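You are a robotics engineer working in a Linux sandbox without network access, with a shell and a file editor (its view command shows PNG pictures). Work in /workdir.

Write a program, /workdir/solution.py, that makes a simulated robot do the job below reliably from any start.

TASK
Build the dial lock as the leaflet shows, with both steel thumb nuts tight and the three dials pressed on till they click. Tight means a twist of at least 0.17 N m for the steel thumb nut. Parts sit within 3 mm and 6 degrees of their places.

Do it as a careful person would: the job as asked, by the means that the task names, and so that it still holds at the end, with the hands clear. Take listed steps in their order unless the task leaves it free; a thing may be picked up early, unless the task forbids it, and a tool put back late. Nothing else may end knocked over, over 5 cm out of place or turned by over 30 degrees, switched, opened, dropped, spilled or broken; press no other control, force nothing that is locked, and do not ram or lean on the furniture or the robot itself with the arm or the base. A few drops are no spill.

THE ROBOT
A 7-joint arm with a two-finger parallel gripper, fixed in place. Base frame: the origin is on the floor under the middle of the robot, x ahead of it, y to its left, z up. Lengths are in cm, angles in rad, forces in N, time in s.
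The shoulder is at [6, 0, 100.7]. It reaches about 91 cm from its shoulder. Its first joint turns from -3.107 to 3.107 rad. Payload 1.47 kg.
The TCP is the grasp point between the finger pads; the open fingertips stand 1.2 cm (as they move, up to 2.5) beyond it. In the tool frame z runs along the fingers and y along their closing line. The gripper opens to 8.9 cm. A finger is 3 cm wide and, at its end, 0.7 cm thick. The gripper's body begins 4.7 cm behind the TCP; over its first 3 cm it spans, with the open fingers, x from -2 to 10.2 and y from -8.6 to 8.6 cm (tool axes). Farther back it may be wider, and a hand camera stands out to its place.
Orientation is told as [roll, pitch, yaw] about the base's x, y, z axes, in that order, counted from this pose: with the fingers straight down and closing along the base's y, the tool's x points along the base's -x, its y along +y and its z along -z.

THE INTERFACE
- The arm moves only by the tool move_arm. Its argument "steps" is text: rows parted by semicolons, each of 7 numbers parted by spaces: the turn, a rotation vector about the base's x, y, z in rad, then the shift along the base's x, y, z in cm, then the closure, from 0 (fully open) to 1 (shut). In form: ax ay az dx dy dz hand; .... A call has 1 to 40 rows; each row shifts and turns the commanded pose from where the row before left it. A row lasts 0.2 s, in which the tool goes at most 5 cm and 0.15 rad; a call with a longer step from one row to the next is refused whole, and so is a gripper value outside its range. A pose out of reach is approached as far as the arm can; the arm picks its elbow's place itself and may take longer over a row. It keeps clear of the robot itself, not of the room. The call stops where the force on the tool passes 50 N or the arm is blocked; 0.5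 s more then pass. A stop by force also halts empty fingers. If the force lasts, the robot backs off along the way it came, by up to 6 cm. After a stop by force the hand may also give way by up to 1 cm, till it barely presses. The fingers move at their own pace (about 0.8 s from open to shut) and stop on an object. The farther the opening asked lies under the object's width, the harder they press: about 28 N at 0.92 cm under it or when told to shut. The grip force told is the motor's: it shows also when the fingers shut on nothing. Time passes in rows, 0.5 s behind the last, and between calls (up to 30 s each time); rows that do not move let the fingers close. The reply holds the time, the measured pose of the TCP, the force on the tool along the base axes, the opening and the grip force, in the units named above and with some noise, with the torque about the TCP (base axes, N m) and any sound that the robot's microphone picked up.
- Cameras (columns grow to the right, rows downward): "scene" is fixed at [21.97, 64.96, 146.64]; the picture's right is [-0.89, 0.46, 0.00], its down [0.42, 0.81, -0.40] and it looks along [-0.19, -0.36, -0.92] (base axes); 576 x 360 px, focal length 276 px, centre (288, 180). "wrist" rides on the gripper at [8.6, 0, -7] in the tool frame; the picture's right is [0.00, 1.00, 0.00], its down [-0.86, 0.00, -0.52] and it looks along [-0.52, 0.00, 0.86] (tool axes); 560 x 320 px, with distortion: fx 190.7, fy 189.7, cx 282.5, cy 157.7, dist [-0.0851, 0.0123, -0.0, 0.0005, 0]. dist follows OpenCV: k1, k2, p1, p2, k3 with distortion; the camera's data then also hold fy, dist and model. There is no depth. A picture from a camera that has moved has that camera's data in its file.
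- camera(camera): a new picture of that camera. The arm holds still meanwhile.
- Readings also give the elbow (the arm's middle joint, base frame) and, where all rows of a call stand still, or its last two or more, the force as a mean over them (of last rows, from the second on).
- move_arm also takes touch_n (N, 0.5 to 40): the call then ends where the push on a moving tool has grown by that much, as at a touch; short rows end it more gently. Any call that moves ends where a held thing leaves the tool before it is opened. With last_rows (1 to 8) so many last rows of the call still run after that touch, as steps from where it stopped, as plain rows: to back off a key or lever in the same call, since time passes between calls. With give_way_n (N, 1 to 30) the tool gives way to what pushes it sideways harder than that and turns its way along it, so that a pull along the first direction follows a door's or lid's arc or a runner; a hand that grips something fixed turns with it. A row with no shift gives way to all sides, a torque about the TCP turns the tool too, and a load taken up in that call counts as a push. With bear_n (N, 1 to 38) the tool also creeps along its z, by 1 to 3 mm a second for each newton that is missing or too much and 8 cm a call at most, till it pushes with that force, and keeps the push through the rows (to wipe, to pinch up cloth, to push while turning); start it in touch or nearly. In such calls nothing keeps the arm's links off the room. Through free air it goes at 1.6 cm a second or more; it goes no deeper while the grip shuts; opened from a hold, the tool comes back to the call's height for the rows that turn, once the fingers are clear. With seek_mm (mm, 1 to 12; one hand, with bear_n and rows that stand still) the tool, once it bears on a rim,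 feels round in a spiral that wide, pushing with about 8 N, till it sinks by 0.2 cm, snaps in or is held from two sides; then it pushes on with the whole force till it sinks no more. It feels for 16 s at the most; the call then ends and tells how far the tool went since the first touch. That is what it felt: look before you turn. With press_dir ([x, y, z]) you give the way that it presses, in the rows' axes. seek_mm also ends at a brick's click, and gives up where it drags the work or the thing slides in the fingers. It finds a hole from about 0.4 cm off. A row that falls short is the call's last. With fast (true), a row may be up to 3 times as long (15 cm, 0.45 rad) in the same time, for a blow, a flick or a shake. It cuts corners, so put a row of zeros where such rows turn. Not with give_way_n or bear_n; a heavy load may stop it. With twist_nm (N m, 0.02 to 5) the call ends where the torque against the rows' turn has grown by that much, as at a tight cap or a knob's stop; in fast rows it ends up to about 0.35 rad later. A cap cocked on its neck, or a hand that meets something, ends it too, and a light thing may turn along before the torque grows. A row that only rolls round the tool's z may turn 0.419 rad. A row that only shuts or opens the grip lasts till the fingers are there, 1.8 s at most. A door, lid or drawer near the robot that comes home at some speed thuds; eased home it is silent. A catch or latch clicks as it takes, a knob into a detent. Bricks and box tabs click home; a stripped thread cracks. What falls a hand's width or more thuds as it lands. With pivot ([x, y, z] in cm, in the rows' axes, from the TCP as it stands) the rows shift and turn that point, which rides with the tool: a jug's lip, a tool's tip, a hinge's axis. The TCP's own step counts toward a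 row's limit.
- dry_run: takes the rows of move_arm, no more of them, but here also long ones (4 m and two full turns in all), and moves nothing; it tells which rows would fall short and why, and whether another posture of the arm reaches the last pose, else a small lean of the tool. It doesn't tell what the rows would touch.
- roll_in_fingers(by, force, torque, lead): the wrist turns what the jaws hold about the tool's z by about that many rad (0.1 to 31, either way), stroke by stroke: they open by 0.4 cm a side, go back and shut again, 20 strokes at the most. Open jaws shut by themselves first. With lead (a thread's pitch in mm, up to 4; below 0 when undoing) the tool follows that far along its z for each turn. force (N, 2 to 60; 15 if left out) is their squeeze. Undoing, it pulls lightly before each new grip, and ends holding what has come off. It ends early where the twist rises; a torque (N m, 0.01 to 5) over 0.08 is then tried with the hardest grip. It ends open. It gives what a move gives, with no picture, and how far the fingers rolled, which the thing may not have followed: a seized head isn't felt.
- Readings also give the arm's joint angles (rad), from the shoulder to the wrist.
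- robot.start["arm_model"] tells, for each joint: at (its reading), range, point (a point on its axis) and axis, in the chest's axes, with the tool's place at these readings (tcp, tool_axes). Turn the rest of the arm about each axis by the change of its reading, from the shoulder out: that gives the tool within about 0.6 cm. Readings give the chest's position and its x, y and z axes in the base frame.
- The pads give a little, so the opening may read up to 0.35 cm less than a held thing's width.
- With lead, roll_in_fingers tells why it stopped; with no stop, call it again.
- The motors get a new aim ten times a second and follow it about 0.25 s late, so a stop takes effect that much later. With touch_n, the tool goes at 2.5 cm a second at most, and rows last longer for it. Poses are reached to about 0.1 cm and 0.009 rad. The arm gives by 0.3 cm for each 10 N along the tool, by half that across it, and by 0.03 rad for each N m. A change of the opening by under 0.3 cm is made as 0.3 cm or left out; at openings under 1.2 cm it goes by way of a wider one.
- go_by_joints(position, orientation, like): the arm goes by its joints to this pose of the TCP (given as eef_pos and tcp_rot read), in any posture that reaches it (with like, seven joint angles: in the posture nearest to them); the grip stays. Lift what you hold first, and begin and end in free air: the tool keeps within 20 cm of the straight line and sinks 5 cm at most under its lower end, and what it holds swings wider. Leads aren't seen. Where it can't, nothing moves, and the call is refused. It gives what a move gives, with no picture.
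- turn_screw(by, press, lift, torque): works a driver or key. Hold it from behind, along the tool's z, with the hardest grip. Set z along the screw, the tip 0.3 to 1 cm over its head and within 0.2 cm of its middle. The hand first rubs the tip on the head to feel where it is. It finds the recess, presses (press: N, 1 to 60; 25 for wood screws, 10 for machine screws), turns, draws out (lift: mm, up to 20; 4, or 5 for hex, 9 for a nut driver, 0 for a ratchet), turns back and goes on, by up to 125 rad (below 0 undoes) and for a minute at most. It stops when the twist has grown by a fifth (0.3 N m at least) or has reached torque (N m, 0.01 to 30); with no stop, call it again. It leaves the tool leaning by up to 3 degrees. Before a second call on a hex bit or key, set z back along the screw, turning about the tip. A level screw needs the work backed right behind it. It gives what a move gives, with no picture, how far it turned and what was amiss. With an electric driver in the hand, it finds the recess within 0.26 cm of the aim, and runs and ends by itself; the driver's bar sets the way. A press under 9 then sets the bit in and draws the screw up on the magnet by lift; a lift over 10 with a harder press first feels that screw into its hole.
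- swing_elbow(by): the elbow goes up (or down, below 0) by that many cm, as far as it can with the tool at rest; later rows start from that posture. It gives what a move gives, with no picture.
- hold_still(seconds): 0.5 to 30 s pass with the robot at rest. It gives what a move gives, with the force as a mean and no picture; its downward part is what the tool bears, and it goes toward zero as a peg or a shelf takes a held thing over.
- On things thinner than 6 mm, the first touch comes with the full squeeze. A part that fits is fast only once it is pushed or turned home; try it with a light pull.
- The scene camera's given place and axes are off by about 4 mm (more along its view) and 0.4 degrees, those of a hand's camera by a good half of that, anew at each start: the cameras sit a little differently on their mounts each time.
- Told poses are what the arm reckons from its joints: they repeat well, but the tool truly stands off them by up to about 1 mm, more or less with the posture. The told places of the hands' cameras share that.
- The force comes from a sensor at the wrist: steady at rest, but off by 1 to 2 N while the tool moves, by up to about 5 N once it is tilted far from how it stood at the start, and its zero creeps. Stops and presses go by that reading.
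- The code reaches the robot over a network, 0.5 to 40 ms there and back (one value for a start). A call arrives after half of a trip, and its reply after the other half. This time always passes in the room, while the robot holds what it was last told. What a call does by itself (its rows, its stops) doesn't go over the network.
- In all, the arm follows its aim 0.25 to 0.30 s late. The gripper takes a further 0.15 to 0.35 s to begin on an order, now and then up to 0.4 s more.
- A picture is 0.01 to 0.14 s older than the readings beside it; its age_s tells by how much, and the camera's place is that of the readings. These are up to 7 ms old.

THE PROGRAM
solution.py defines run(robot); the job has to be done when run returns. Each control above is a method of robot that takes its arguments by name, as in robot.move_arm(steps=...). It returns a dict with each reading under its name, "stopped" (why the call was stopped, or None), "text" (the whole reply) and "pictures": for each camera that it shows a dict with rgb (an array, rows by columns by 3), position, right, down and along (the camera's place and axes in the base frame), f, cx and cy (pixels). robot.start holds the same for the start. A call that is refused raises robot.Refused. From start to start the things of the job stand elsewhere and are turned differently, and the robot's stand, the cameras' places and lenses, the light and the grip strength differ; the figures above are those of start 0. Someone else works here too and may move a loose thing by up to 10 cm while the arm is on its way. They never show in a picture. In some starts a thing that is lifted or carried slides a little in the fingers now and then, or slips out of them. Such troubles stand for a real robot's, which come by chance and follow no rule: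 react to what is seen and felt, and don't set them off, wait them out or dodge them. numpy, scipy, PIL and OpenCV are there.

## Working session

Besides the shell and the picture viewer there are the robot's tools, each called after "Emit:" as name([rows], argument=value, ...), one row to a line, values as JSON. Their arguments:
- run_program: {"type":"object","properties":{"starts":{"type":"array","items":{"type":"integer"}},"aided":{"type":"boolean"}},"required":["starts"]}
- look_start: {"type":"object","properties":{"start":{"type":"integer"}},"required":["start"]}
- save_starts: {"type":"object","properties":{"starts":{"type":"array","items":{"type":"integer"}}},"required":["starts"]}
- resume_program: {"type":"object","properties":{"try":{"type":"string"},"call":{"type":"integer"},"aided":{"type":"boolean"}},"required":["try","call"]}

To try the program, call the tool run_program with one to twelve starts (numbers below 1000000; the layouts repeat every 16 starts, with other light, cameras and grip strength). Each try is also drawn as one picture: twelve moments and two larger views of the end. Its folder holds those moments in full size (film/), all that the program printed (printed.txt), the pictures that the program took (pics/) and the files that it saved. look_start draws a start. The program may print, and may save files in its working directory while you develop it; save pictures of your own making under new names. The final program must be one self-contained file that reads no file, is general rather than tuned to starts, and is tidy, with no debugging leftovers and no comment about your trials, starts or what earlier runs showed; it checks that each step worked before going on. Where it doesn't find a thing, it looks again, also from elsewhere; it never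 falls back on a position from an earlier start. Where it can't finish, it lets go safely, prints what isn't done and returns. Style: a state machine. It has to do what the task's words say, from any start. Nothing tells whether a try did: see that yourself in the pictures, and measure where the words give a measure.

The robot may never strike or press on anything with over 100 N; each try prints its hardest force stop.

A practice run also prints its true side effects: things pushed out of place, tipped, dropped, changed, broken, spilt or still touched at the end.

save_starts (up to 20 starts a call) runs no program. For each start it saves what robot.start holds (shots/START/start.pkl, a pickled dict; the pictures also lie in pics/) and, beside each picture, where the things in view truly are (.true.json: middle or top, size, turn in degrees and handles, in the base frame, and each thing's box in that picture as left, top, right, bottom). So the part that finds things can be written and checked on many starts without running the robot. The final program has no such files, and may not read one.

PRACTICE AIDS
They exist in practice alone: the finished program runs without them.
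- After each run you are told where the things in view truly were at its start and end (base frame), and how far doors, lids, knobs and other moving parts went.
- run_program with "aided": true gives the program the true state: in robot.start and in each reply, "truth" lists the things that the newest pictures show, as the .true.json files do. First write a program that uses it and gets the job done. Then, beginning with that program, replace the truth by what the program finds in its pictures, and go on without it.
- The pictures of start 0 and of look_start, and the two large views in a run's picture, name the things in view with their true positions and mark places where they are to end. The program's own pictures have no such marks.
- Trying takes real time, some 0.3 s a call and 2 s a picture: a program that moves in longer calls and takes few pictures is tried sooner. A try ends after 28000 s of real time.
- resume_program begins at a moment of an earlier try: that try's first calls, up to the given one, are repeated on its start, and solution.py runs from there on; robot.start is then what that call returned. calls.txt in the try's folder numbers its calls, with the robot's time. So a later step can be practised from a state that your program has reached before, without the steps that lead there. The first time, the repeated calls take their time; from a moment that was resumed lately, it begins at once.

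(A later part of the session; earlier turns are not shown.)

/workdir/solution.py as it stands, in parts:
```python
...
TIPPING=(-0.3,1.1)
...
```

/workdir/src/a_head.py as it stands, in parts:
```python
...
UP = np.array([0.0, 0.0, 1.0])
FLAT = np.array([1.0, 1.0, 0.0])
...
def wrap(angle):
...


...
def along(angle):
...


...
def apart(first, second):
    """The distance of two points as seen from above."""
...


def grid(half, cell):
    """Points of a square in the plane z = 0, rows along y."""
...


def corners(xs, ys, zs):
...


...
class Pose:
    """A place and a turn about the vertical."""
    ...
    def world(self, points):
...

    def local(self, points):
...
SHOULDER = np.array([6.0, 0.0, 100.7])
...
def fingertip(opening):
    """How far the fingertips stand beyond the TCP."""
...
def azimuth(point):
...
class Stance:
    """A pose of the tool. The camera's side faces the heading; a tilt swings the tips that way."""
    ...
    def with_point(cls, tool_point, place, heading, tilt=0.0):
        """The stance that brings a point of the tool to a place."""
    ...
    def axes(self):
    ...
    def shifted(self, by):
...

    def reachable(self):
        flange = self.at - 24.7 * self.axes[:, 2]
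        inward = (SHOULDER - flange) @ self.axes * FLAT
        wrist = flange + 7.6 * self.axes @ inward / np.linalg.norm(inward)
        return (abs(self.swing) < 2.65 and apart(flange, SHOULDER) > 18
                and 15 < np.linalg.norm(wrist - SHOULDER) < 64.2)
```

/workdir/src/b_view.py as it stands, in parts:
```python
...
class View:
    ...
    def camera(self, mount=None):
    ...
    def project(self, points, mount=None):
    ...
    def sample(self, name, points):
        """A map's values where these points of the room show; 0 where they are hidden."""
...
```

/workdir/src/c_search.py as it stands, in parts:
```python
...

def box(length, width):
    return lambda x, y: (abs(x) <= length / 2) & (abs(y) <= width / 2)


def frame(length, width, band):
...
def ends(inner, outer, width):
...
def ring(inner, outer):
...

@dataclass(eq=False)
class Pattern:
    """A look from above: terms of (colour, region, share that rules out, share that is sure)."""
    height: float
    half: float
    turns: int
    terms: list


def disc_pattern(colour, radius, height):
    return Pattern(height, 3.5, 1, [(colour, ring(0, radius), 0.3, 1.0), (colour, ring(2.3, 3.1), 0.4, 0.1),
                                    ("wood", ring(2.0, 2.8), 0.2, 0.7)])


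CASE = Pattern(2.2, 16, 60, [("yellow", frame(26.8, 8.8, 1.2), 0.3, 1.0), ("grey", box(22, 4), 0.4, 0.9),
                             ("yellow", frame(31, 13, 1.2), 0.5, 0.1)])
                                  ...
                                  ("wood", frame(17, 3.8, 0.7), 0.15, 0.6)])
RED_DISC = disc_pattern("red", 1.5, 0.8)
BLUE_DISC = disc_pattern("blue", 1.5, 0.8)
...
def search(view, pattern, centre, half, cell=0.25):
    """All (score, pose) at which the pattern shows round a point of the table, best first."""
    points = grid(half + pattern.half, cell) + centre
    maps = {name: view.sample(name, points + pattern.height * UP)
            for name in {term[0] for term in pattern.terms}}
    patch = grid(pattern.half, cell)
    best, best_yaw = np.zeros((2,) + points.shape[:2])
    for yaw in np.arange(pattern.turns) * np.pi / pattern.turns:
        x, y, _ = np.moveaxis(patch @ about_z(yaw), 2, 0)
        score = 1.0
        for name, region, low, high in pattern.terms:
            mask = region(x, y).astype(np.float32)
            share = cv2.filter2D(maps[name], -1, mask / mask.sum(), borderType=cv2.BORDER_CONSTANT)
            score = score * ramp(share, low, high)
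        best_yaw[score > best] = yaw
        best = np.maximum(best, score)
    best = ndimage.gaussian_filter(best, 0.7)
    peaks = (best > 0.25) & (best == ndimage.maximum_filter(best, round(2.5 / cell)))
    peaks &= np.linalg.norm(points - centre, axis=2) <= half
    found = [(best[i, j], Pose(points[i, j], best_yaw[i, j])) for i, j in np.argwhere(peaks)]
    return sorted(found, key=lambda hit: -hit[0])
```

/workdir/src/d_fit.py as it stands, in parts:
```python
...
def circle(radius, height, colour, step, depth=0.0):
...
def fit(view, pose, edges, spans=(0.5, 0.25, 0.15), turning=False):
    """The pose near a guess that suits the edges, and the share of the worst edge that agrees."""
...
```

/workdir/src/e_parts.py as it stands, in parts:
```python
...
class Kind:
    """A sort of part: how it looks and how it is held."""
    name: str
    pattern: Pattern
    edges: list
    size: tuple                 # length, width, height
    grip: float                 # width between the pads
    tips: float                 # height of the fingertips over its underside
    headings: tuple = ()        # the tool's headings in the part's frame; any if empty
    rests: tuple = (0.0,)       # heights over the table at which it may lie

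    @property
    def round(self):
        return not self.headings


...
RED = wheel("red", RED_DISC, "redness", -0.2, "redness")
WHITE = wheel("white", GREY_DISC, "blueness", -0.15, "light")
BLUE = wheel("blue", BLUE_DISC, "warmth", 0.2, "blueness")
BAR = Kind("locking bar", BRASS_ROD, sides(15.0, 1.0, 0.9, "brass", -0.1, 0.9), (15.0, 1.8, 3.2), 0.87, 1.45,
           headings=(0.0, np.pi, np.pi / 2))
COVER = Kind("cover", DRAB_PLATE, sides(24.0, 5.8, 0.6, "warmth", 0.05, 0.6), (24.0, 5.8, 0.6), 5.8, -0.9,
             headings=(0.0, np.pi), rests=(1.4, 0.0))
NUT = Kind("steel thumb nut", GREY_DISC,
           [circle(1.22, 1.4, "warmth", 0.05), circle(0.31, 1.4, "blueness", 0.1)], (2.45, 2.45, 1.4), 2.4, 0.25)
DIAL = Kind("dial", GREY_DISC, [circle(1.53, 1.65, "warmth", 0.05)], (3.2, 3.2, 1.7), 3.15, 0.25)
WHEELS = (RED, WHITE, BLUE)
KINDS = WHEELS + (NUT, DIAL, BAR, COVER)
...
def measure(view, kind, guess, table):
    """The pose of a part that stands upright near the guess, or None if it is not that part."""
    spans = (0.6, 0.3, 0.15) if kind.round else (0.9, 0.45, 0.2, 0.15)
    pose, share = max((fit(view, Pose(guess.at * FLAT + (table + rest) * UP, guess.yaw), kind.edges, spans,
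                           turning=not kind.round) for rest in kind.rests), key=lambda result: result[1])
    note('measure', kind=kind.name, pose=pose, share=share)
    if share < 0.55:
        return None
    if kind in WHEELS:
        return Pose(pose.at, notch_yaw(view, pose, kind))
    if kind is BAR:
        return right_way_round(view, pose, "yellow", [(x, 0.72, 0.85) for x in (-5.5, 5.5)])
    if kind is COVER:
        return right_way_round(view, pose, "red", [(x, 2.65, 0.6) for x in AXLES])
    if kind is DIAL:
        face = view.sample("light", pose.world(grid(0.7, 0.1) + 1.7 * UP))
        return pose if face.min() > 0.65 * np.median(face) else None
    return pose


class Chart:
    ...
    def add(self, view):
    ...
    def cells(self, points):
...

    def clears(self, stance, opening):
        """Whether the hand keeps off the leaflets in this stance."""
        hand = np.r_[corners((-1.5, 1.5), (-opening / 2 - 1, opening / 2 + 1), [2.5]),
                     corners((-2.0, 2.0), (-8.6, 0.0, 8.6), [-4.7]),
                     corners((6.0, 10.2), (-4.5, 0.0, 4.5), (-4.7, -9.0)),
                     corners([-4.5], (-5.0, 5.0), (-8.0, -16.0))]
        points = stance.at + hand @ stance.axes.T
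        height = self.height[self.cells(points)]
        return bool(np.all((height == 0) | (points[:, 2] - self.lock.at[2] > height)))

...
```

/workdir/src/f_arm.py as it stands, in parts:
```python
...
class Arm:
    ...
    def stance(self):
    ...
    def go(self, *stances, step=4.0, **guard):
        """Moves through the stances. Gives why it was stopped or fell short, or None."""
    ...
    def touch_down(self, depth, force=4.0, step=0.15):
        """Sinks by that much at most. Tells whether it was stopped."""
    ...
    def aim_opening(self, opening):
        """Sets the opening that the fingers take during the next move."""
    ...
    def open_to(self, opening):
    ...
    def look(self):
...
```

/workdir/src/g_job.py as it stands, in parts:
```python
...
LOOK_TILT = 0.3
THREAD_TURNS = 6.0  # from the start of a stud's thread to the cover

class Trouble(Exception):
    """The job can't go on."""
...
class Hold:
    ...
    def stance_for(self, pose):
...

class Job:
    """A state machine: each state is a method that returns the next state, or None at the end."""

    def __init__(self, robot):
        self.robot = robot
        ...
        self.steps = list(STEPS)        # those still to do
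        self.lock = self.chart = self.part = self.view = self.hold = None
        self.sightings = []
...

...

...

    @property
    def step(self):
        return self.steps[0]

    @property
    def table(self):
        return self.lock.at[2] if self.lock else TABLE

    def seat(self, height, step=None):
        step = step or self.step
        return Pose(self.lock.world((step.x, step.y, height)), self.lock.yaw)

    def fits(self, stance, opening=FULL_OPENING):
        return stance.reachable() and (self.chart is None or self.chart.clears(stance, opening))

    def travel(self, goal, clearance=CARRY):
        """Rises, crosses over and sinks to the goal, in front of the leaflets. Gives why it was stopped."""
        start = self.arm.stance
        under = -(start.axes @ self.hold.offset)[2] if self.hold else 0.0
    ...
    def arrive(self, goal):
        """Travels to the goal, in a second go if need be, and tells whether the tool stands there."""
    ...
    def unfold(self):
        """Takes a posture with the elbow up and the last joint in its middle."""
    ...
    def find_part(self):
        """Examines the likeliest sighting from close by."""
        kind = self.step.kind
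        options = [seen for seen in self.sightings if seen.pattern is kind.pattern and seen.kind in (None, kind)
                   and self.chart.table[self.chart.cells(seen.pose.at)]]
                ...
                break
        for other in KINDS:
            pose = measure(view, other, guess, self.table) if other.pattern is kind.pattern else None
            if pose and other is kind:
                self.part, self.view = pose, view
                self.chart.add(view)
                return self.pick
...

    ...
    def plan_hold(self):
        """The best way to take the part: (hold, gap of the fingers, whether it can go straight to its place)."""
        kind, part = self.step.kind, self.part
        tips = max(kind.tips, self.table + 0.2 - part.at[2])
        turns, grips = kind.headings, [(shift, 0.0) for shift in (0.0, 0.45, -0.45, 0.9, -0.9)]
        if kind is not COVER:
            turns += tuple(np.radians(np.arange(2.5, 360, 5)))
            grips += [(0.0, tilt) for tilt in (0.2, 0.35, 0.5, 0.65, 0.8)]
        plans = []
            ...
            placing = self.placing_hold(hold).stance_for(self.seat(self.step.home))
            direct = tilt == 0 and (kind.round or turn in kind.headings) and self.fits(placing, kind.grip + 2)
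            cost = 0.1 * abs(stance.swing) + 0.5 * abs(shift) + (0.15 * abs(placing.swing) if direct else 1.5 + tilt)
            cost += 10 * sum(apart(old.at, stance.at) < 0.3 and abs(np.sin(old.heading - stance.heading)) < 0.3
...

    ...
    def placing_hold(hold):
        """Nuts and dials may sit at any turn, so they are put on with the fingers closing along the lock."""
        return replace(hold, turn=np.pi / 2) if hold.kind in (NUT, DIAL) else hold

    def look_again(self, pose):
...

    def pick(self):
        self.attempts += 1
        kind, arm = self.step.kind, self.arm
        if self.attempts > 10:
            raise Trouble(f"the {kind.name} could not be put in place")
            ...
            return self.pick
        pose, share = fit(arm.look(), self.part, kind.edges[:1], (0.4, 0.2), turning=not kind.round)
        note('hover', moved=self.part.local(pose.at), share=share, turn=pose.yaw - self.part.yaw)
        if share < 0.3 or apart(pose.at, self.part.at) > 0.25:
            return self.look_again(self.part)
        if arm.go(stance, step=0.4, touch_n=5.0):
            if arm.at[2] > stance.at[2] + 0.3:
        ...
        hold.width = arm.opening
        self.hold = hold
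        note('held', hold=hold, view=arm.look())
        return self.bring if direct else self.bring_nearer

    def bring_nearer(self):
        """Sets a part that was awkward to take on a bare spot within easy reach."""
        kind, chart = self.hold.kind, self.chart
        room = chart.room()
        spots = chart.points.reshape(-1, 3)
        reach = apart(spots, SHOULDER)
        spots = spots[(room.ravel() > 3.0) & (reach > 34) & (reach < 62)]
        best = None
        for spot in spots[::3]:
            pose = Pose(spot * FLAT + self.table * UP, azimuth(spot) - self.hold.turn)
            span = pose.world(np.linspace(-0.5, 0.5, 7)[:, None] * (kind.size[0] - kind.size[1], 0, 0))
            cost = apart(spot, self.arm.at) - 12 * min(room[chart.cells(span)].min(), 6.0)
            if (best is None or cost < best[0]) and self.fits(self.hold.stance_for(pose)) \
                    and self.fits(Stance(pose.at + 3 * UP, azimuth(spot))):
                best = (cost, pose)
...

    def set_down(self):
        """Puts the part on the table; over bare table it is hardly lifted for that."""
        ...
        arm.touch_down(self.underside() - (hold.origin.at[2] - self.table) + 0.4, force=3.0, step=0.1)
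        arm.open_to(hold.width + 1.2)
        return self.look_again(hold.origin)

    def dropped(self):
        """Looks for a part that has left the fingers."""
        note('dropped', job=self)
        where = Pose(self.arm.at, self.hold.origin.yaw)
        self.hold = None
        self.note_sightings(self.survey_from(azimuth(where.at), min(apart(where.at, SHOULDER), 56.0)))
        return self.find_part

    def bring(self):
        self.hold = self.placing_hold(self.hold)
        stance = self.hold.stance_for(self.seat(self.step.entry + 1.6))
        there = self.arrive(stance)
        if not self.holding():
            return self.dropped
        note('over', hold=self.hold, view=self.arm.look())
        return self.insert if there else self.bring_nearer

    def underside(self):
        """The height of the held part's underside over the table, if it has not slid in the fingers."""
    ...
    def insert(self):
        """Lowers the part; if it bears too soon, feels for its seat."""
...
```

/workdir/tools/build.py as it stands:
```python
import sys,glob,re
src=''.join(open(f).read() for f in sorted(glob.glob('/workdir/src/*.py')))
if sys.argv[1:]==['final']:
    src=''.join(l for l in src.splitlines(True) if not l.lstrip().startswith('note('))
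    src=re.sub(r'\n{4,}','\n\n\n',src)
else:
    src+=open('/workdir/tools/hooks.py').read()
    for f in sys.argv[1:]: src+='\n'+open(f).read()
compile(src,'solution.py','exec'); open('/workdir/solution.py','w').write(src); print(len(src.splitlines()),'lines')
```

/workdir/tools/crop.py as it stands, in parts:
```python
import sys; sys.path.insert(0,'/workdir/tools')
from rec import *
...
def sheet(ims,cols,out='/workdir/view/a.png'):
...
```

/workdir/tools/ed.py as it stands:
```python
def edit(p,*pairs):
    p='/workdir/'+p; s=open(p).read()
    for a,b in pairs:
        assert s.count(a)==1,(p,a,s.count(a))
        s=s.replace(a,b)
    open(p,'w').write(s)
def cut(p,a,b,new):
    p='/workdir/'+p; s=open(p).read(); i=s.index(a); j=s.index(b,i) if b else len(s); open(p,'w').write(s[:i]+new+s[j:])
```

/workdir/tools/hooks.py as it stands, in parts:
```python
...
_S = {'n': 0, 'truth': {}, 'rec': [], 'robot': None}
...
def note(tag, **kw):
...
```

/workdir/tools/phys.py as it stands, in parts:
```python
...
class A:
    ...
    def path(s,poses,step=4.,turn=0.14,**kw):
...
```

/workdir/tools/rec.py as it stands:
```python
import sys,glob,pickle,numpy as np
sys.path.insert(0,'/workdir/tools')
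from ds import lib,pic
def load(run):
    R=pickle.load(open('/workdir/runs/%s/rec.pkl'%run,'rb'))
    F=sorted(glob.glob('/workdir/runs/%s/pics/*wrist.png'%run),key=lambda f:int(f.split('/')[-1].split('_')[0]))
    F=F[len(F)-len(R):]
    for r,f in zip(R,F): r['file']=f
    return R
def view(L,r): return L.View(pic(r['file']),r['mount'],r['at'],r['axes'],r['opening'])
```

View /workdir/view/a.png

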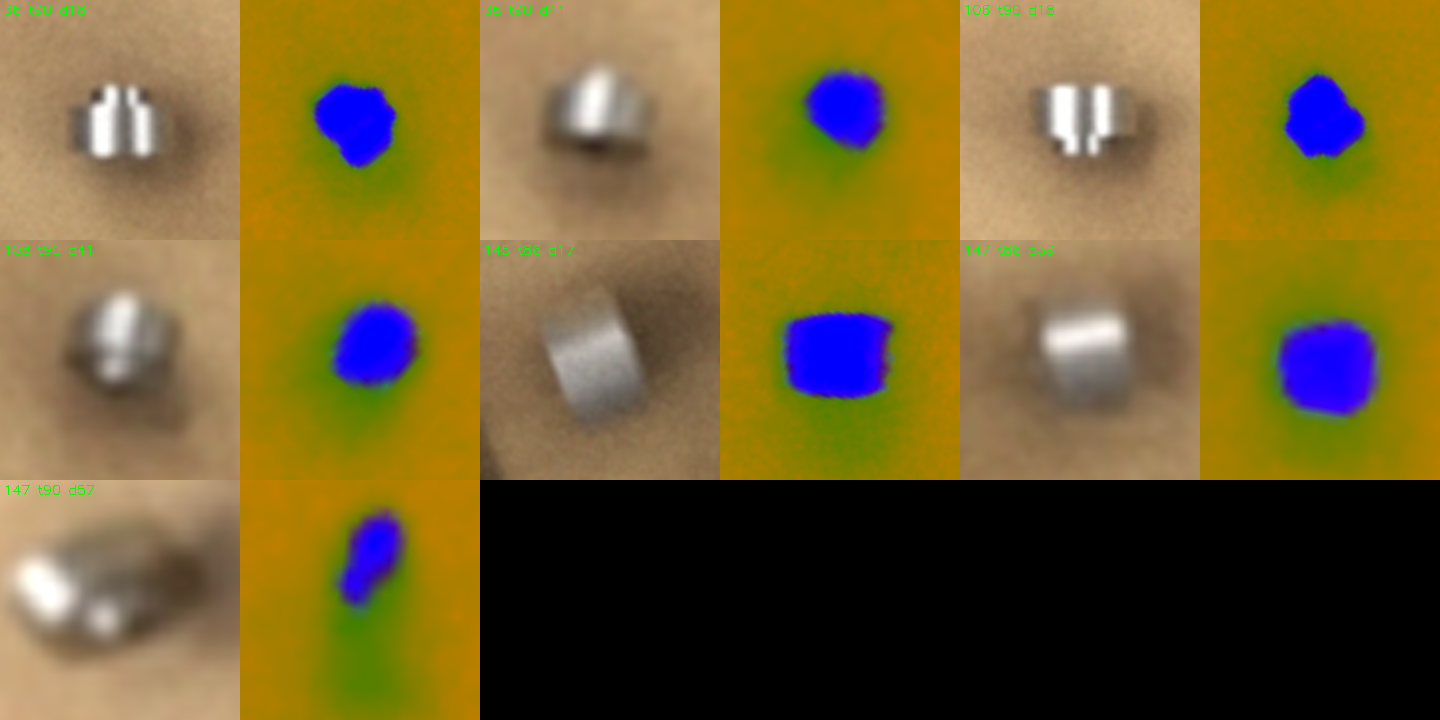

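View /workdir/runs/026_start14/film.png

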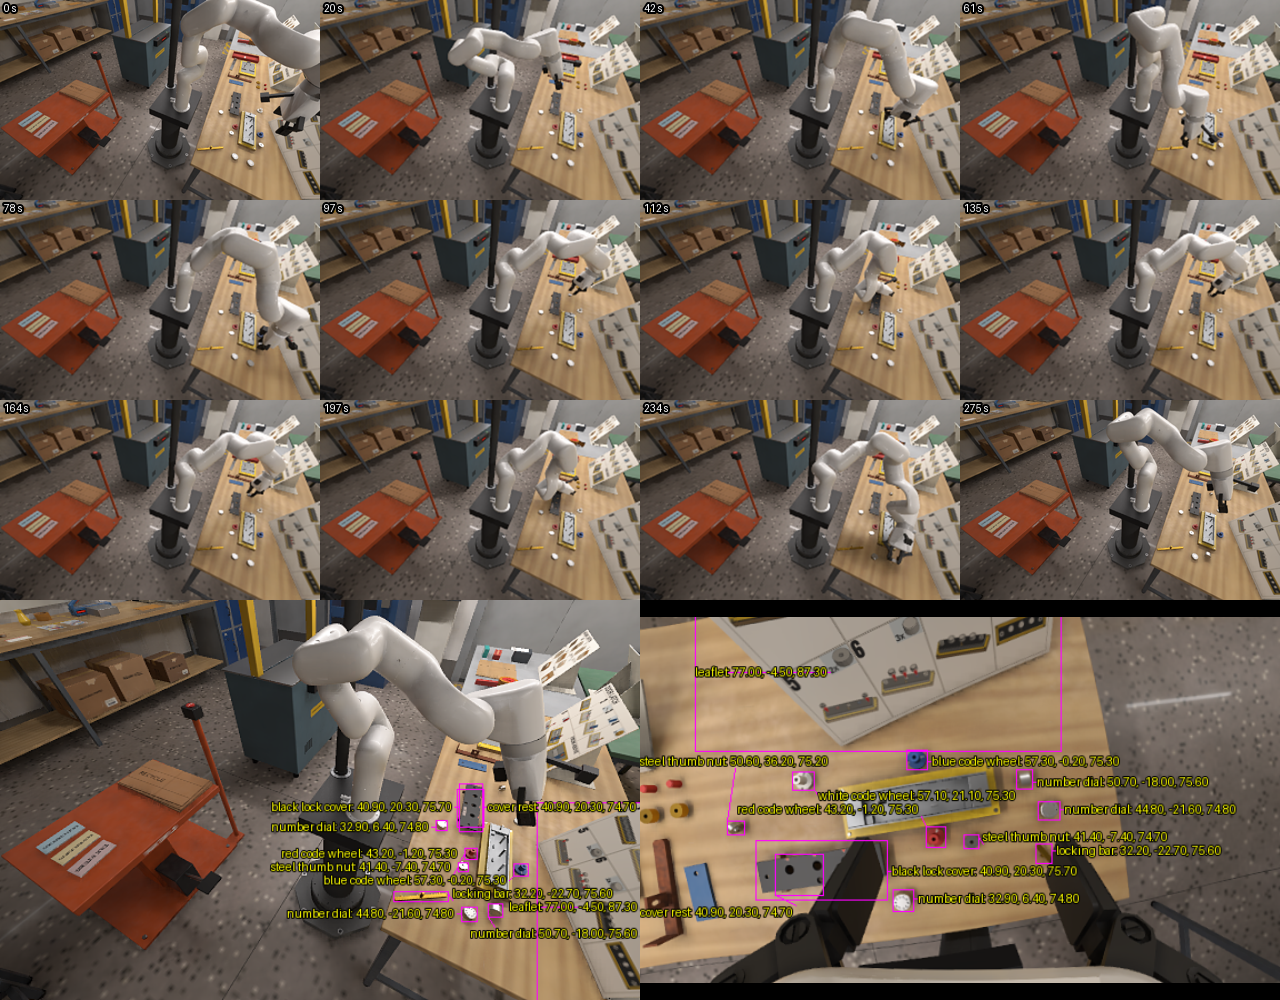

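```bash
cd /workdir && cat > tools/exp.py <<'E'
def _run(robot):
    j=Job(robot); _S['job']=j; _S['state']=('x','',0); j.unfold(); arm=j.arm
    arm.aim_opening(2.4); tip=fingertip(2.4)
    for tilt,at,heading in [(0,(50,39),0),(0.9,(50,39),0),(1.1,(50,39),0),(1.2,(50,39),0),(1.3,(50,39),0),(1.4,(50,39),0),(1.1,(37,-3),0),(-0.3,(46,37),0.1),(-0.5,(46,37),0.1),(-0.65,(46,37),0.1)]:
        if at[0]==37: continue
        p=np.array([-1.5 if tilt>0 else 1.5,0,tip]); s=Stance.with_point(p,np.array([*at,78.5]),heading,tilt)
        r=arm.go(s); t0=np.array(arm.reply['torque']); f0=arm.force
        t=arm.touch_down(5.2,force=6.0); c=arm.at+arm.axes@p
        arm.go(arm.stance.shifted(-0.2*UP)); F=arm.force-f0; T=np.array(arm.reply['torque'])-t0
        print(tilt,r,t,'corner h %.2f'%(c[2]-74),'F',F.round(1),'T',T.round(2),'lever',(np.array([-T[1],T[0]])/max(F[2],.1)*100).round(1),np.round(arm.reply['joint angles'],2))
        arm.go(s)
E
python3 tools/build.py tools/exp.py
```

```text
1205 lines
```

Emit:
run_program(starts=[14], aided=true)

```text
start 14: the program ran to its end; ended at 99 s after 39 calls; force stops 0; side effects: none; picture: runs/027_start14/film.png
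truly, at the start (base frame, cm): red code wheel middle [43.2, -1.2, 75.3], turned 64.0 degrees; white code wheel middle [57.1, 21.1, 75.3], turned 74.0 degrees; blue code wheel middle [57.3, -0.2, 75.3], turned 11.0 degrees; locking bar middle [32.2, -22.7, 75.6], turned 32.0 degrees; black lock cover middle [40.9, 20.3, 75.7], turned -90.0 degrees; number dial middle [44.8, -21.6, 74.8], turned -49.0 degrees; number dial middle [32.9, 6.4, 74.8], turned -46.0 degrees; number dial middle [52.3, -21.5, 74.8], turned -150.0 degrees; steel thumb nut middle [41.4, -7.4, 74.7], turned 38.0 degrees; steel thumb nut middle [57.4, -7.8, 74.7], turned 170.0 degrees; leaflet middle [77.0, -4.5, 87.3], turned -74.0 degrees
truly, at the end (base frame, cm): red code wheel middle [43.2, -1.2, 75.3], turned 64.0 degrees; white code wheel middle [57.1, 21.1, 75.3], turned 74.0 degrees; blue code wheel middle [57.3, -0.2, 75.3], turned 11.0 degrees; locking bar middle [32.2, -22.7, 75.6], turned 32.0 degrees; black lock cover middle [40.9, 20.3, 75.7], turned -90.0 degrees; number dial middle [44.8, -21.6, 74.8], turned -49.0 degrees; number dial middle [32.9, 6.4, 74.8], turned -46.0 degrees; number dial middle [52.3, -21.5, 74.8], turned -150.0 degrees; steel thumb nut middle [41.4, -7.4, 74.7], turned 38.0 degrees; steel thumb nut middle [57.4, -7.8, 74.7], turned 170.0 degrees; blue latch cover middle [39.0, 48.0, 74.2], turned -87.0 degrees; cover rest middle [40.9, 20.3, 74.7], turned -90.0 degrees; rusty slide bolt middle [41.0, 55.5, 75.8], turned -2.0 degrees; shiny slide bolt middle [32.9, 76.5, 75.8], turned -94.0 degrees
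0 None True corner h 0.05 F [-0.5 -0.7  3.6] T [-0.04  0.13  0.03] lever [-3.6 -1.1] [ 0.62  0.63  0.14  1.78 -0.12  0.74  0.82]
0.9 None True corner h 0.01 F [-1.6 -0.9  4. ] T [-0.07 -0.02 -0.03] lever [ 0.5 -1.8] [ 1.26  0.61 -0.41  2.05 -1.65  0.48  2.5 ]
1.1 None True corner h 0.03 F [-1.6 -1.5  4.8] T [0.03 0.07 0.03] lever [-1.5  0.6] [ 1.36  0.67 -0.41  2.08 -1.81  0.7   2.74]
1.2 None True corner h 0.02 F [0.3 0.  3.3] T [ 0.06 -0.1   0.04] lever [3.  1.8] [ 1.4   0.72 -0.4   2.07 -1.8   0.83  2.81]
1.3 None True corner h 0.90 F [-0.6 -0.9  4.2] T [-0.09  0.42  0.06] lever [-10.   -2.1] [ 1.42  0.73 -0.38  2.09 -1.85  0.92  2.87]
1.4 None True corner h 2.21 F [-0.7 -1.   3.4] T [-0.11  0.31  0.06] lever [-9.1 -3.2] [ 1.45  0.76 -0.37  2.09 -1.83  1.06  2.9 ]
-0.3 None True corner h 0.04 F [-1.6 -1.2  3.8] T [-0.05  0.01 -0.02] lever [-0.3 -1.3] [0.48 0.69 0.26 1.66 0.   1.06 0.6 ]
-0.5 None True corner h 0.04 F [-1.5 -1.5  4.1] T [0.02 0.03 0.  ] lever [-0.7  0.5] [0.45 0.87 0.27 1.37 0.06 1.35 0.55]
-0.65 None True corner h 0.03 F [-1.5 -0.9  4.1] T [-0.1  -0.01  0.  ] lever [ 0.2 -2.4] [0.45 1.02 0.28 1.12 0.09 1.58 0.54]
```

```bash
cd /workdir
cat > /tmp/e.py <<'E'
import sys; sys.path.insert(0,'/workdir/tools')
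from ed import *
cut('src/a_head.py','    def reachable(self):',None,'''    @property
    def wrist(self):
        flange = self.at - 24.7 * self.axes[:, 2]
        inward = (SHOULDER - flange) @ self.axes * FLAT
        return flange + 7.6 * self.axes @ inward / np.linalg.norm(inward)

    def reachable(self):
        return (abs(self.swing) < 2.65 and apart(self.at - 24.7 * self.axes[:, 2], SHOULDER) > 18
                and 15 < np.linalg.norm(self.wrist - SHOULDER) < 64.2)

    def outline(self, opening):
        """Points on those sides of the hand and the wrist that come nearest to the table."""
        hand = np.r_[corners((-1.5, 1.5), (-opening / 2 - 1, opening / 2 + 1), [2.5]),
                     corners((-2.0, 2.0), np.linspace(-8.6, 8.6, 5), [-4.7]),
                     corners((6.0, 10.2), np.linspace(-4.5, 4.5, 4), (-4.7, -9.0)),
                     corners([-6.0], np.linspace(-4.5, 4.5, 4), (-10.0, -13.0, -16.0))]
        return np.r_[self.at + hand @ self.axes.T, self.wrist + corners((-3.0, 3.0), (-3.0, 3.0), [-5.0])]
''')
edit('src/c_search.py',
('''def box(length, width):
    return lambda x, y: (abs(x) <= length / 2) & (abs(y) <= width / 2)
''','''def box(length, width, middle=0.0):
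    return lambda x, y: (abs(x) <= length / 2) & (abs(y - middle) <= width / 2)
'''),
('''    turns: int
    terms: list
''','''    yaws: np.ndarray
    terms: list
'''),
('''    return Pattern(height, 3.5, 1, [(colour, ring(0, radius), 0.3, 1.0), (colour, ring(2.3, 3.1), 0.4, 0.1),
                                    ("wood", ring(2.0, 2.8), 0.2, 0.7)])
''','''    return Pattern(height, 3.5, np.zeros(1), [
        (colour, ring(0, radius), 0.3, 1.0), (colour, ring(2.3, 3.1), 0.4, 0.1), ("wood", ring(2.0, 2.8), 0.2, 0.7)])


def shape_pattern(colour, height, *boxes):
    """A shape of one colour, made of boxes (length, width, middle), the longest first."""
    def grown(by):
        return lambda x, y: np.any([box(length + by, width + by, middle)(x, y)
                                    for length, width, middle in boxes], axis=0)

    length = boxes[0][0]
    return Pattern(height, length / 2 + 1.5, np.arange(0, 2 * np.pi, min(0.5 / length, 0.08)),
                   [(colour, box(*sizes), 0.3, 1.0) for sizes in boxes]
                   + [(colour, lambda x, y: grown(1.2)(x, y) & ~grown(0.2)(x, y), 0.6, 0.0)])
'''),
('for yaw in np.arange(pattern.turns) * np.pi / pattern.turns:','for yaw in pattern.yaws:'))
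cut('src/c_search.py','CASE = Pattern','RED_DISC','''HALF_TURN = np.radians(np.arange(0, 180, 2.5))
CASE = Pattern(2.2, 16, HALF_TURN, [
    ("yellow", frame(26.8, 8.8, 1.2), 0.3, 1.0), ("grey", box(22, 4), 0.4, 0.9),
    ("yellow", frame(31, 13, 1.2), 0.5, 0.1)])
DRAB_PLATE = Pattern(1.8, 15, HALF_TURN, [
    ("drab", box(23.0, 5.0), 0.5, 0.92), ("drab", ends(9, 11.3, 5.0), 0.4, 0.9),
    ("wood", frame(27.5, 9.2, 1.0), 0.2, 0.7)])
BRASS_ROD = Pattern(0.7, 10, HALF_TURN, [
    ("yellow", box(14.4, 0.8), 0.4, 1.0), ("yellow", ends(5.5, 7.3, 0.8), 0.3, 0.8),
    ("yellow", ends(8.2, 9.6, 0.8), 0.75, 0.1), ("wood", frame(17, 3.8, 0.7), 0.15, 0.6)])
''')
edit('src/e_parts.py',
('''    rests: tuple = (0.0,)       # heights over the table at which it may lie
''','''    rests: tuple = (0.0,)       # heights over the table at which it may lie
    strokes: tuple = ()         # if it has fallen over: the grip's heights before and after each righting stroke
'''),
('''

@dataclass(eq=False)
class Step:''','''

def on_side(kind, pattern, size, grip, stroke):
    """A part that has fallen toward its y. Its frame lies under the point that is gripped."""
    return Kind(kind.name, pattern, [], size, grip, max(stroke[0] - 0.7, 0.2), (np.pi / 2, -np.pi / 2),
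                strokes=(stroke,))


def fallen_wheels(kind, colour):
    lying = shape_pattern(colour, 1.7, (3.3, 1.0, 0.0), (2.2, 2.0, 0.0), (1.4, 1.1, 1.65))
    rim = replace(kind.edges[0], points=kind.edges[0].points + 1.8 * UP)
    return [replace(kind, edges=[rim], grip=3.35, tips=1.4, strokes=((2.2, 1.75), (1.7, 1.3))),
            on_side(kind, lying, (3.4, 4.6, 3.4), 3.35, (1.7, 1.3))]


UPTURNED_NUT = replace(NUT, strokes=((0.45, 1.3), (1.2, 1.05)))
FALLEN = {                      # how each part may lie after a fall
    RED: fallen_wheels(RED, "red"), WHITE: fallen_wheels(WHITE, "grey"), BLUE: fallen_wheels(BLUE, "blue"),
    BAR: [on_side(BAR, shape_pattern("yellow", 0.7, (14.8, 0.9, -2.15), (0.8, 2.2, -0.55)),
                  (15.0, 5.4, 1.4), 0.87, (0.6, 1.4))],
    COVER: [],
    NUT: [on_side(NUT, shape_pattern("grey", 1.4, (2.3, 0.95, 0.0), (1.3, 0.45, -0.7)),
                  (2.45, 1.9, 2.45), 2.4, (1.2, 1.05))],
    DIAL: [replace(DIAL, edges=[circle(1.58, 1.7, "warmth", 0.05), circle(0.31, 1.7, "light", 0.1)],
                   strokes=((0.85, 1.7), (1.6, 1.1))),
           on_side(DIAL, shape_pattern("grey", 2.0, (3.0, 1.8, 0.0)), (3.2, 1.7, 3.2), 3.15, (1.6, 1.1))]}


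@dataclass(eq=False)
class Step:'''),
('''    """The pose of a part that stands upright near the guess, or None if it is not that part."""
''','''    """The pose of a part near the guess, or None if it is not of that kind."""
    if not kind.edges:
        hits = search(view, kind.pattern, guess.at * FLAT + table * UP, 3.2, cell=0.1)
        note('lying', kind=kind.name, score=hits[0][0] if hits else 0.0, pose=hits[0][1] if hits else guess)
        return hits[0][1] if hits and hits[0][0] > 0.45 else None
'''))
cut('src/e_parts.py','    def clears(self',None,'''    def clears(self, stance, opening, heights=None):
        """Whether the hand keeps off the leaflets in this stance, or over the heights given."""
        points = stance.outline(opening)
        height = (self.height if heights is None else heights)[self.cells(points)]
        return bool(np.all((height == 0) | (points[:, 2] - self.lock.at[2] > height)))

    def skyline(self):
        """How high the leaflets, the lock and all other things on the table may be."""
        x, y, _ = np.moveaxis(grid(self.HALF, self.CELL), 2, 0)
        things = np.maximum(3.8 * (self.table & ~self.bare), 7.0 * box(25.0, 7.0)(x, y))
        return np.maximum(self.height, ndimage.maximum_filter(things, 7))

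    def room(self):
        """For each cell, the distance to the nearest thing or edge of the table."""
        return ndimage.distance_transform_edt(self.bare) * self.CELL

    def free_poses(self, near, length, turns):
        """Poses on bare table within easy reach, turned so from the way outward: roomy and near ones first."""
        room, reach = self.room(), apart(self.points, SHOULDER)
        spots = self.points[(room > 3.0) & (reach > 34) & (reach < 62)][::3]
        yaws = azimuth(spots.T)[:, None] + turns
        span = spots[:, None, None] + np.linspace(-0.5, 0.5, 7)[:, None] * length * along(yaws)[:, :, None]
        cost = apart(spots, near)[:, None] - 12 * np.minimum(room[self.cells(span)].min(axis=2), 6.0)
        for i, j in zip(*np.unravel_index(np.argsort(cost, axis=None, kind="stable"), cost.shape)):
            yield Pose(spots[i] * FLAT + self.lock.at[2] * UP, yaws[i, j])
''')
edit('src/g_job.py',
('''THREAD_TURNS =''','''TIPPING = (-0.35, 1.05)     # the tool's tilts before and after a righting stroke
THREAD_TURNS ='''),
('''

class Job:''','''

def stroke_stances(kind, pose, heights, level):
    """A righting stroke about a point at that level. At its ends' heights a corner of the fingers meets the table."""
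    ups = np.array([Stance(UP, 0.0, tilt).axes[2] for tilt in TIPPING])
    lowest = (corners((1.5, -1.5), [0.0], [fingertip(kind.grip)]) * ups).sum(axis=1)
    x, z = np.linalg.solve(ups[:, ::2], lowest + heights - 0.05)
    return [Stance.with_point((x, 0.0, z), pose.at + level * UP, pose.yaw + np.pi / 2, tilt)
            for tilt in np.linspace(*TIPPING, 5)]


class Job:'''),
('self.lock = self.chart = self.part = self.view = self.hold = None','self.lock = self.chart = self.hold = None\n        self.kind = self.part = self.view = None    # the part last found: how and where it lies, and its picture'),
('''        for other in KINDS:
            pose = measure(view, other, guess, self.table) if other.pattern is kind.pattern else None
            if pose and other is kind:
                self.part, self.view = pose, view
''','''        alike = [other for other in KINDS if other.pattern is kind.pattern and other in {s.kind for s in self.steps}]
        for other in alike + FALLEN[kind]:
            pose = measure(view, other, guess, self.table)
            if pose and other.name == kind.name:
                self.kind, self.part, self.view = other, pose, view
'''),
('''        kind = self.step.kind
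        across =''','''        kind = self.kind
        across ='''),
('''        kind, part = self.step.kind, self.part
''','''        kind, part = self.kind, self.part
'''),
('''        if kind is not COVER:
            turns += tuple(np.radians(np.arange(2.5, 360, 5)))
''','''        if kind.round or kind is BAR:
            turns += tuple(np.radians(np.arange(2.5, 360, 5)))
        if kind is not COVER:
'''),
('''            direct = tilt == 0 and (kind.round or turn in kind.headings) and self.fits(placing, kind.grip + 2)
''','''            direct = (tilt == 0 and not kind.strokes and (kind.round or turn in kind.headings)
                      and self.fits(placing, kind.grip + 2))
'''),
('''        """Nuts and dials may sit at any turn, so they are put on with the fingers closing along the lock."""
        return replace(hold, turn=np.pi / 2) if hold.kind in (NUT, DIAL) else hold
''','''        """Where a part's turn doesn't matter, it is put down with the fingers closing along its place's x."""
        return replace(hold, turn=np.pi / 2) if hold.kind.round and hold.kind not in WHEELS else hold
'''),
('''        kind, arm = self.step.kind, self.arm
        if self.attempts''','''        kind, arm = self.kind, self.arm
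        if self.attempts'''),
('''        pose, share = fit(arm.look(), self.part, kind.edges[:1], (0.4, 0.2), turning=not kind.round)
        note('hover', moved=self.part.local(pose.at), share=share, turn=pose.yaw - self.part.yaw)
        if share < 0.3 or apart(pose.at, self.part.at) > 0.25:
            return self.look_again(self.part)
''','''        if kind.edges and not self.still_there():
            return self.look_again(self.part)
        if kind is NUT and direct and self.feel_width(stance.shifted(0.85 * UP)) < 1.8:
            hold.kind, direct = UPTURNED_NUT, False
'''),
('''    def pick(self):''','''    def still_there(self):
        pose, share = fit(self.arm.look(), self.part, self.kind.edges[:1], (0.4, 0.2), turning=not self.kind.round)
        note('hover', moved=self.part.local(pose.at), share=share, turn=pose.yaw - self.part.yaw)
        return share > 0.3 and apart(pose.at, self.part.at) < 0.25

    def feel_width(self, stance):
        """What the fingers measure in that stance. At its top a nut is narrow only if it lies upside down."""
        arm, opening = self.arm, self.arm.opening
        if arm.go(stance, step=0.4, touch_n=5.0):
            return opening
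        arm.open_to(0.0)
        width = arm.opening
        note('felt', width=width)
        arm.open_to(opening)
        return width

    def pick(self):'''),
('''        self.hold = hold
        note('held\'''','''        self.hold = self.placing_hold(hold)
        note('held\''''),
('''        self.hold = self.placing_hold(self.hold)
''',''),
('''        arm.open_to(hold.width + 1.2)
        return self.look_again(hold.origin)
''','''        arm.open_to(hold.width + 1.2)
        self.kind, self.part, self.hold = hold.kind, hold.origin, None
        return self.stand_up if hold.kind.strokes else self.look_again(self.part)

    def stand_up(self):
        """Tips a fallen part back onto its foot, with a new grip for each stroke."""
        kind, arm = self.kind, self.arm
        for heights in kind.strokes:
            stroke = stroke_stances(kind, self.part, heights, 3.6)
            if not self.arrive(stroke[0]):
                break
            arm.touch_down(4.0 - heights[0])
            arm.go(arm.stance.shifted(0.1 * UP))
            arm.open_to(0.0)
            note('gripped', width=arm.opening, high=arm.at[2] - stroke[0].at[2] + 3.6)
            if abs(arm.opening - kind.grip) < 0.3 and not arm.go(*stroke, step=1.0):
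                arm.touch_down(3.0, force=3.0, step=0.12)
            note('tipped', width=arm.opening, high=arm.at[2] - stroke[-1].at[2] + 3.6)
            arm.open_to(kind.grip + 1.4)
        return self.look_again(self.part)
'''))
cut('src/g_job.py','    def bring_nearer','    def set_down','''    def bring_nearer(self):
        """Chooses a bare spot for a part that was awkward to take, or that has to be stood up."""
        hold, kind, skyline = self.hold, self.hold.kind, self.chart.skyline()
        turns = np.array([0.0, 0.4, -0.4, 0.8, -0.8, 1.2, -1.2]) - (np.pi / 2 if kind.strokes else hold.turn)
        for pose in self.chart.free_poses(self.arm.at, max(kind.size[0] - kind.size[1], 0.0), turns):
            stances = [stance for heights in kind.strokes for stance in stroke_stances(kind, pose, heights, 1.5)[::4]]
            if (all(stance.reachable() and self.chart.clears(stance, kind.grip, skyline) for stance in stances)
                    and self.fits(hold.stance_for(pose)) and self.fits(Stance(pose.at + 3 * UP, azimuth(pose.at)))):
                note('spot', pose=pose, swing=pose.yaw + np.pi / 2 - azimuth(pose.at))
                hold.origin = pose
                return self.set_down
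        raise Trouble("there is no bare spot on the table")

''')
E
python3 /tmp/e.py
cat > /tmp/a.py <<'E'
import sys,time; sys.path.insert(0,'/workdir/tools')
from crop import *
L=lib(); np.set_printoptions(precision=2,suppress=True)
K={'red code wheel':L.RED,'blue code wheel':L.BLUE,'white code wheel':L.WHITE,'steel thumb nut':L.NUT,'number dial':L.DIAL,'locking bar':L.BAR}
for run in sys.argv[1:]:
  seen=set()
  for r in load(run):
    for t in r['truth'] or []:
        if t['name'] in K:
            v=view(L,r); c=np.array(t['centre']); cam=v.camera()[0]; key=(t['name'],tuple(np.round(c)),t['tilt'])
            if L.apart(cam,c)<2.5 and cam[2]<98 and c[2]<76.5 and key not in seen:
                seen.add(key); k=K[t['name']]; h=L.search(v,k.pattern,c*L.FLAT+74*L.UP,4,cell=.15); g=h[0][1] if h else L.Pose(c); out=[]; t0=time.time()
                for o in [k]+L.FALLEN[k]:
                    L.notes.clear(); p=L.measure(v,o,g,74.0); n=[x for x in L.notes if x[0] in('measure','lying')][0][1]
                    out.append('%.2f'%n.get('share',n.get('score'))+(' OK %s %.0f'%(p.local(c)[:2],np.degrees(L.wrap(p.yaw))) if p else ''))
                print(run,r['n'],t['name'],'tilt',t['tilt'],'yaw',t['yaw'],'hit %.2f'%(h[0][0] if h else 0),out,'%.1fs'%(time.time()-t0))
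E
cp /tmp/a.py tools/t_lying.py; python3 tools/t_lying.py 026_start14 025_start9 020_start15 016_start4 025_start10
```

```text
026_start14 32 number dial tilt 0 yaw -150.0 hit 1.00 ['0.98 OK [-0.04 -0.04] 0', '0.00', '0.57 OK [-0.04  0.31] 64'] 0.2s
026_start14 34 number dial tilt 0 yaw -49.0 hit 1.00 ['0.96 OK [0.   0.04] 0', '0.00', '0.56 OK [-0.02  0.32] -76'] 0.3s
026_start14 36 number dial tilt 0 yaw -46.0 hit 1.00 ['1.00 OK [ 0.08 -0.05] 0', '0.00', '0.57 OK [-0.03  0.2 ] 83'] 0.3s
026_start14 38 white code wheel tilt 0 yaw 74.0 hit 0.97 ['0.96 OK [0.03 0.02] 74', '0.00', '0.56 OK [-0.05  0.5 ] 0'] 0.5s
026_start14 40 steel thumb nut tilt 0 yaw 170.0 hit 0.89 ['0.95 OK [0.05 0.04] 0', '0.61 OK [-0.01  0.1 ] -94'] 0.3s
026_start14 66 steel thumb nut tilt 90 yaw -51.0 hit 0.39 ['0.20', '0.58 OK [ 0.03 -0.29] 115'] 0.4s
026_start14 80 steel thumb nut tilt 180 yaw 21.0 hit 0.89 ['1.00 OK [-0.  0.] 0', '0.63 OK [0. 0.] -71'] 0.3s
026_start14 93 steel thumb nut tilt 180 yaw 24.0 hit 0.89 ['0.97 OK [0.   0.03] 0', '0.61 OK [0.03 0.09] 18'] 0.3s
026_start14 106 steel thumb nut tilt 90 yaw -51.0 hit 0.36 ['0.10', '0.53 OK [ 0.04 -0.28] -53'] 0.4s
026_start14 145 number dial tilt 86 yaw -167.0 hit 0.80 ['0.28', '0.09', '0.58 OK [ 0.14 -0.16] 5'] 0.2s
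025_start9 46 red code wheel tilt 0 yaw 99.0 hit 0.94 ['0.94 OK [ 0.05 -0.02] 98', '0.00', '0.49 OK [-0.13  0.52] -172'] 0.5s
025_start9 75 number dial tilt 0 yaw -178.0 hit 1.00 ['1.00 OK [0.05 0.04] 0', '0.00', '0.56 OK [-0.02  0.28] -48'] 0.2s
025_start9 77 number dial tilt 0 yaw -16.0 hit 1.00 ['0.96 OK [0.04 0.09] 0', '0.00', '0.58 OK [0.07 0.19] 124'] 0.2s
025_start9 79 number dial tilt 0 yaw 69.0 hit 1.00 ['1.00 OK [0.06 0.06] 0', '0.00', '0.57 OK [-0.05  0.32] -48'] 0.2s
025_start9 81 white code wheel tilt 0 yaw -165.0 hit 0.97 ['0.96 OK [ 0.05 -0.01] -166', '0.38', '0.54 OK [-0.09  0.6 ] -103'] 0.4s
025_start9 107 blue code wheel tilt 0 yaw 53.0 hit 0.92 ['0.96 OK [-0.01  0.08] 54', '0.00', '0.41'] 0.5s
025_start9 128 blue code wheel tilt 115 yaw 30.0 hit 0.76 ['0.23', '0.26', '0.55 OK [0.08 0.92] 28'] 0.4s
020_start15 32 red code wheel tilt 0 yaw 95.0 hit 0.93 ['0.96 OK [-0.06 -0.03] 94', '0.00', '0.48 OK [0.1 0.5] 0'] 0.5s
020_start15 61 red code wheel tilt 115 yaw 180.0 hit 0.86 ['0.00', '0.28', '0.75 OK [-0.07  0.85] 179'] 0.4s
016_start4 32 red code wheel tilt 0 yaw -30.0 hit 0.92 ['0.96 OK [-0.03 -0.04] -30', '0.00', '0.48 OK [0.04 0.54] -154'] 0.5s
016_start4 50 number dial tilt 0 yaw -18.0 hit 1.00 ['0.87 OK [-0.04  0.  ] 0', '0.00', '0.58 OK [-0.05 -0.31] -62'] 0.2s
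016_start4 52 number dial tilt 0 yaw -128.0 hit 1.00 ['0.98 OK [0.06 0.01] 0', '0.00', '0.56 OK [ 0.01 -0.14] -48'] 0.2s
016_start4 54 steel thumb nut tilt 0 yaw 45.0 hit 0.86 ['1.00 OK [-0.04 -0.03] 0', '0.60 OK [-0.1 -0. ] -2'] 0.3s
016_start4 56 steel thumb nut tilt 0 yaw -7.0 hit 0.88 ['1.00 OK [-0.02 -0.03] 0', '0.63 OK [0. 0.] -2'] 0.4s
016_start4 58 white code wheel tilt 0 yaw -6.0 hit 0.97 ['0.96 OK [0.01 0.02] -6', '0.00', '0.54 OK [-0.03  0.56] -67'] 0.5s
016_start4 76 blue code wheel tilt 0 yaw -46.0 hit 0.93 ['0.98 OK [ 0.01 -0.02] -46', '0.00', '0.43'] 0.5s
016_start4 94 locking bar tilt 0 yaw 131.0 hit 0.93 ['0.90 OK [-0.01  0.26] 131', '0.00'] 2.6s
016_start4 176 number dial tilt 0 yaw -15.0 hit 1.00 ['1.00 OK [0.01 0.01] 0', '0.00', '0.57 OK [0.   0.22] -25'] 0.3s
016_start4 193 steel thumb nut tilt 0 yaw -7.0 hit 0.88 ['1.00 OK [-0.01 -0.07] 0', '0.62 OK [0.01 0.1 ] -177'] 0.3s
016_start4 312 number dial tilt 180 yaw 97.0 hit 1.00 ['1.00', '1.00 OK [0.02 0.04] 0', '0.54 OK [ 0.  -0.3] 0'] 0.2s
025_start10 51 red code wheel tilt 0 yaw -45.0 hit 0.92 ['0.94 OK [0.08 0.04] -46', '0.00', '0.50 OK [-0.07  0.61] -172'] 0.5s
025_start10 73 number dial tilt 0 yaw 2.0 hit 1.00 ['0.87 OK [ 0.02 -0.02] 0', '0.00', '0.57 OK [0.   0.22] -25'] 0.3s
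025_start10 75 number dial tilt 0 yaw -176.0 hit 1.00 ['1.00 OK [ 0.06 -0.05] 0', '0.00', '0.56 OK [ 0.05 -0.22] -76'] 0.3s
025_start10 77 white code wheel tilt 0 yaw 117.0 hit 0.96 ['0.96 OK [-0.08 -0.04] 116', '0.00', '0.54 OK [-0.01  0.66] -172'] 0.5s
025_start10 101 blue code wheel tilt 0 yaw 59.0 hit 0.93 ['0.96 OK [ 0.06 -0.09] 58', '0.00', '0.43'] 0.5s
025_start10 129 locking bar tilt 0 yaw 49.0 hit 0.95 ['0.88 OK [0.04 0.17] 50', '0.00'] 2.8s
025_start10 183 number dial tilt 0 yaw 31.0 hit 1.00 ['0.93 OK [ 0.09 -0.02] 0', '0.00', '0.58 OK [0.06 0.22] -48'] 0.3s
025_start10 185 steel thumb nut tilt 0 yaw 110.0 hit 0.92 ['1.00 OK [ 0.01 -0.07] 0', '0.61 OK [0. 0.] -2'] 0.4s
025_start10 220 steel thumb nut tilt 0 yaw -31.0 hit 0.87 ['1.00 OK [ 0.1  -0.02] 0', '0.61 OK [0.05 0.  ] -2'] 0.3s
```

```bash
cd /workdir && cat > /tmp/a.py <<'E'
import sys,time; sys.path.insert(0,'/workdir/tools')
from crop import *
L=lib(); ims=[]
for run,n,name,k,yaw,dy in (('026_start14',66,'steel',L.NUT,129,.25),('026_start14',106,'steel',L.NUT,-51,.25),('026_start14',145,'dial',L.DIAL,13,0),('025_start9',128,'blue code',L.BLUE,30,-.85),('020_start15',61,'red code',L.RED,180,-.85)):
    r=[r for r in load(run) if r['n']==n][0]; v=view(L,r); t=[t for t in r['truth'] if name in t['name'] and t['tilt']>20][0]
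    P=L.FALLEN[k][-1].pattern; pose=L.Pose(np.array(t['centre'])*L.FLAT+74*L.UP,np.radians(yaw)); pose=L.Pose(pose.world((0,dy,0)),pose.yaw)
    g=L.grid(3.0,.025)[::-1][:240,:240]; W=pose.world(g+P.height*L.UP)
    rgb=cv2.imread(r['file']); px=v.project(W).astype(np.float32); a=cv2.remap(rgb,px,None,cv2.INTER_CUBIC)
    b=cv2.cvtColor((v.sample(P.terms[0][0],W)*255).astype(np.uint8),cv2.COLOR_GRAY2BGR)
    for i,term in enumerate(P.terms):
        m=term[1](g[...,0],g[...,1]).astype(np.uint8); cs,_=cv2.findContours(m,cv2.RETR_LIST,1); cv2.drawContours(b,cs,-1,(0,0,255) if i==len(P.terms)-1 else (0,200,0),1)
    ims+=[a,b]
sheet(ims,6)
E
python3 /tmp/a.py
```

```text
(no output)
```

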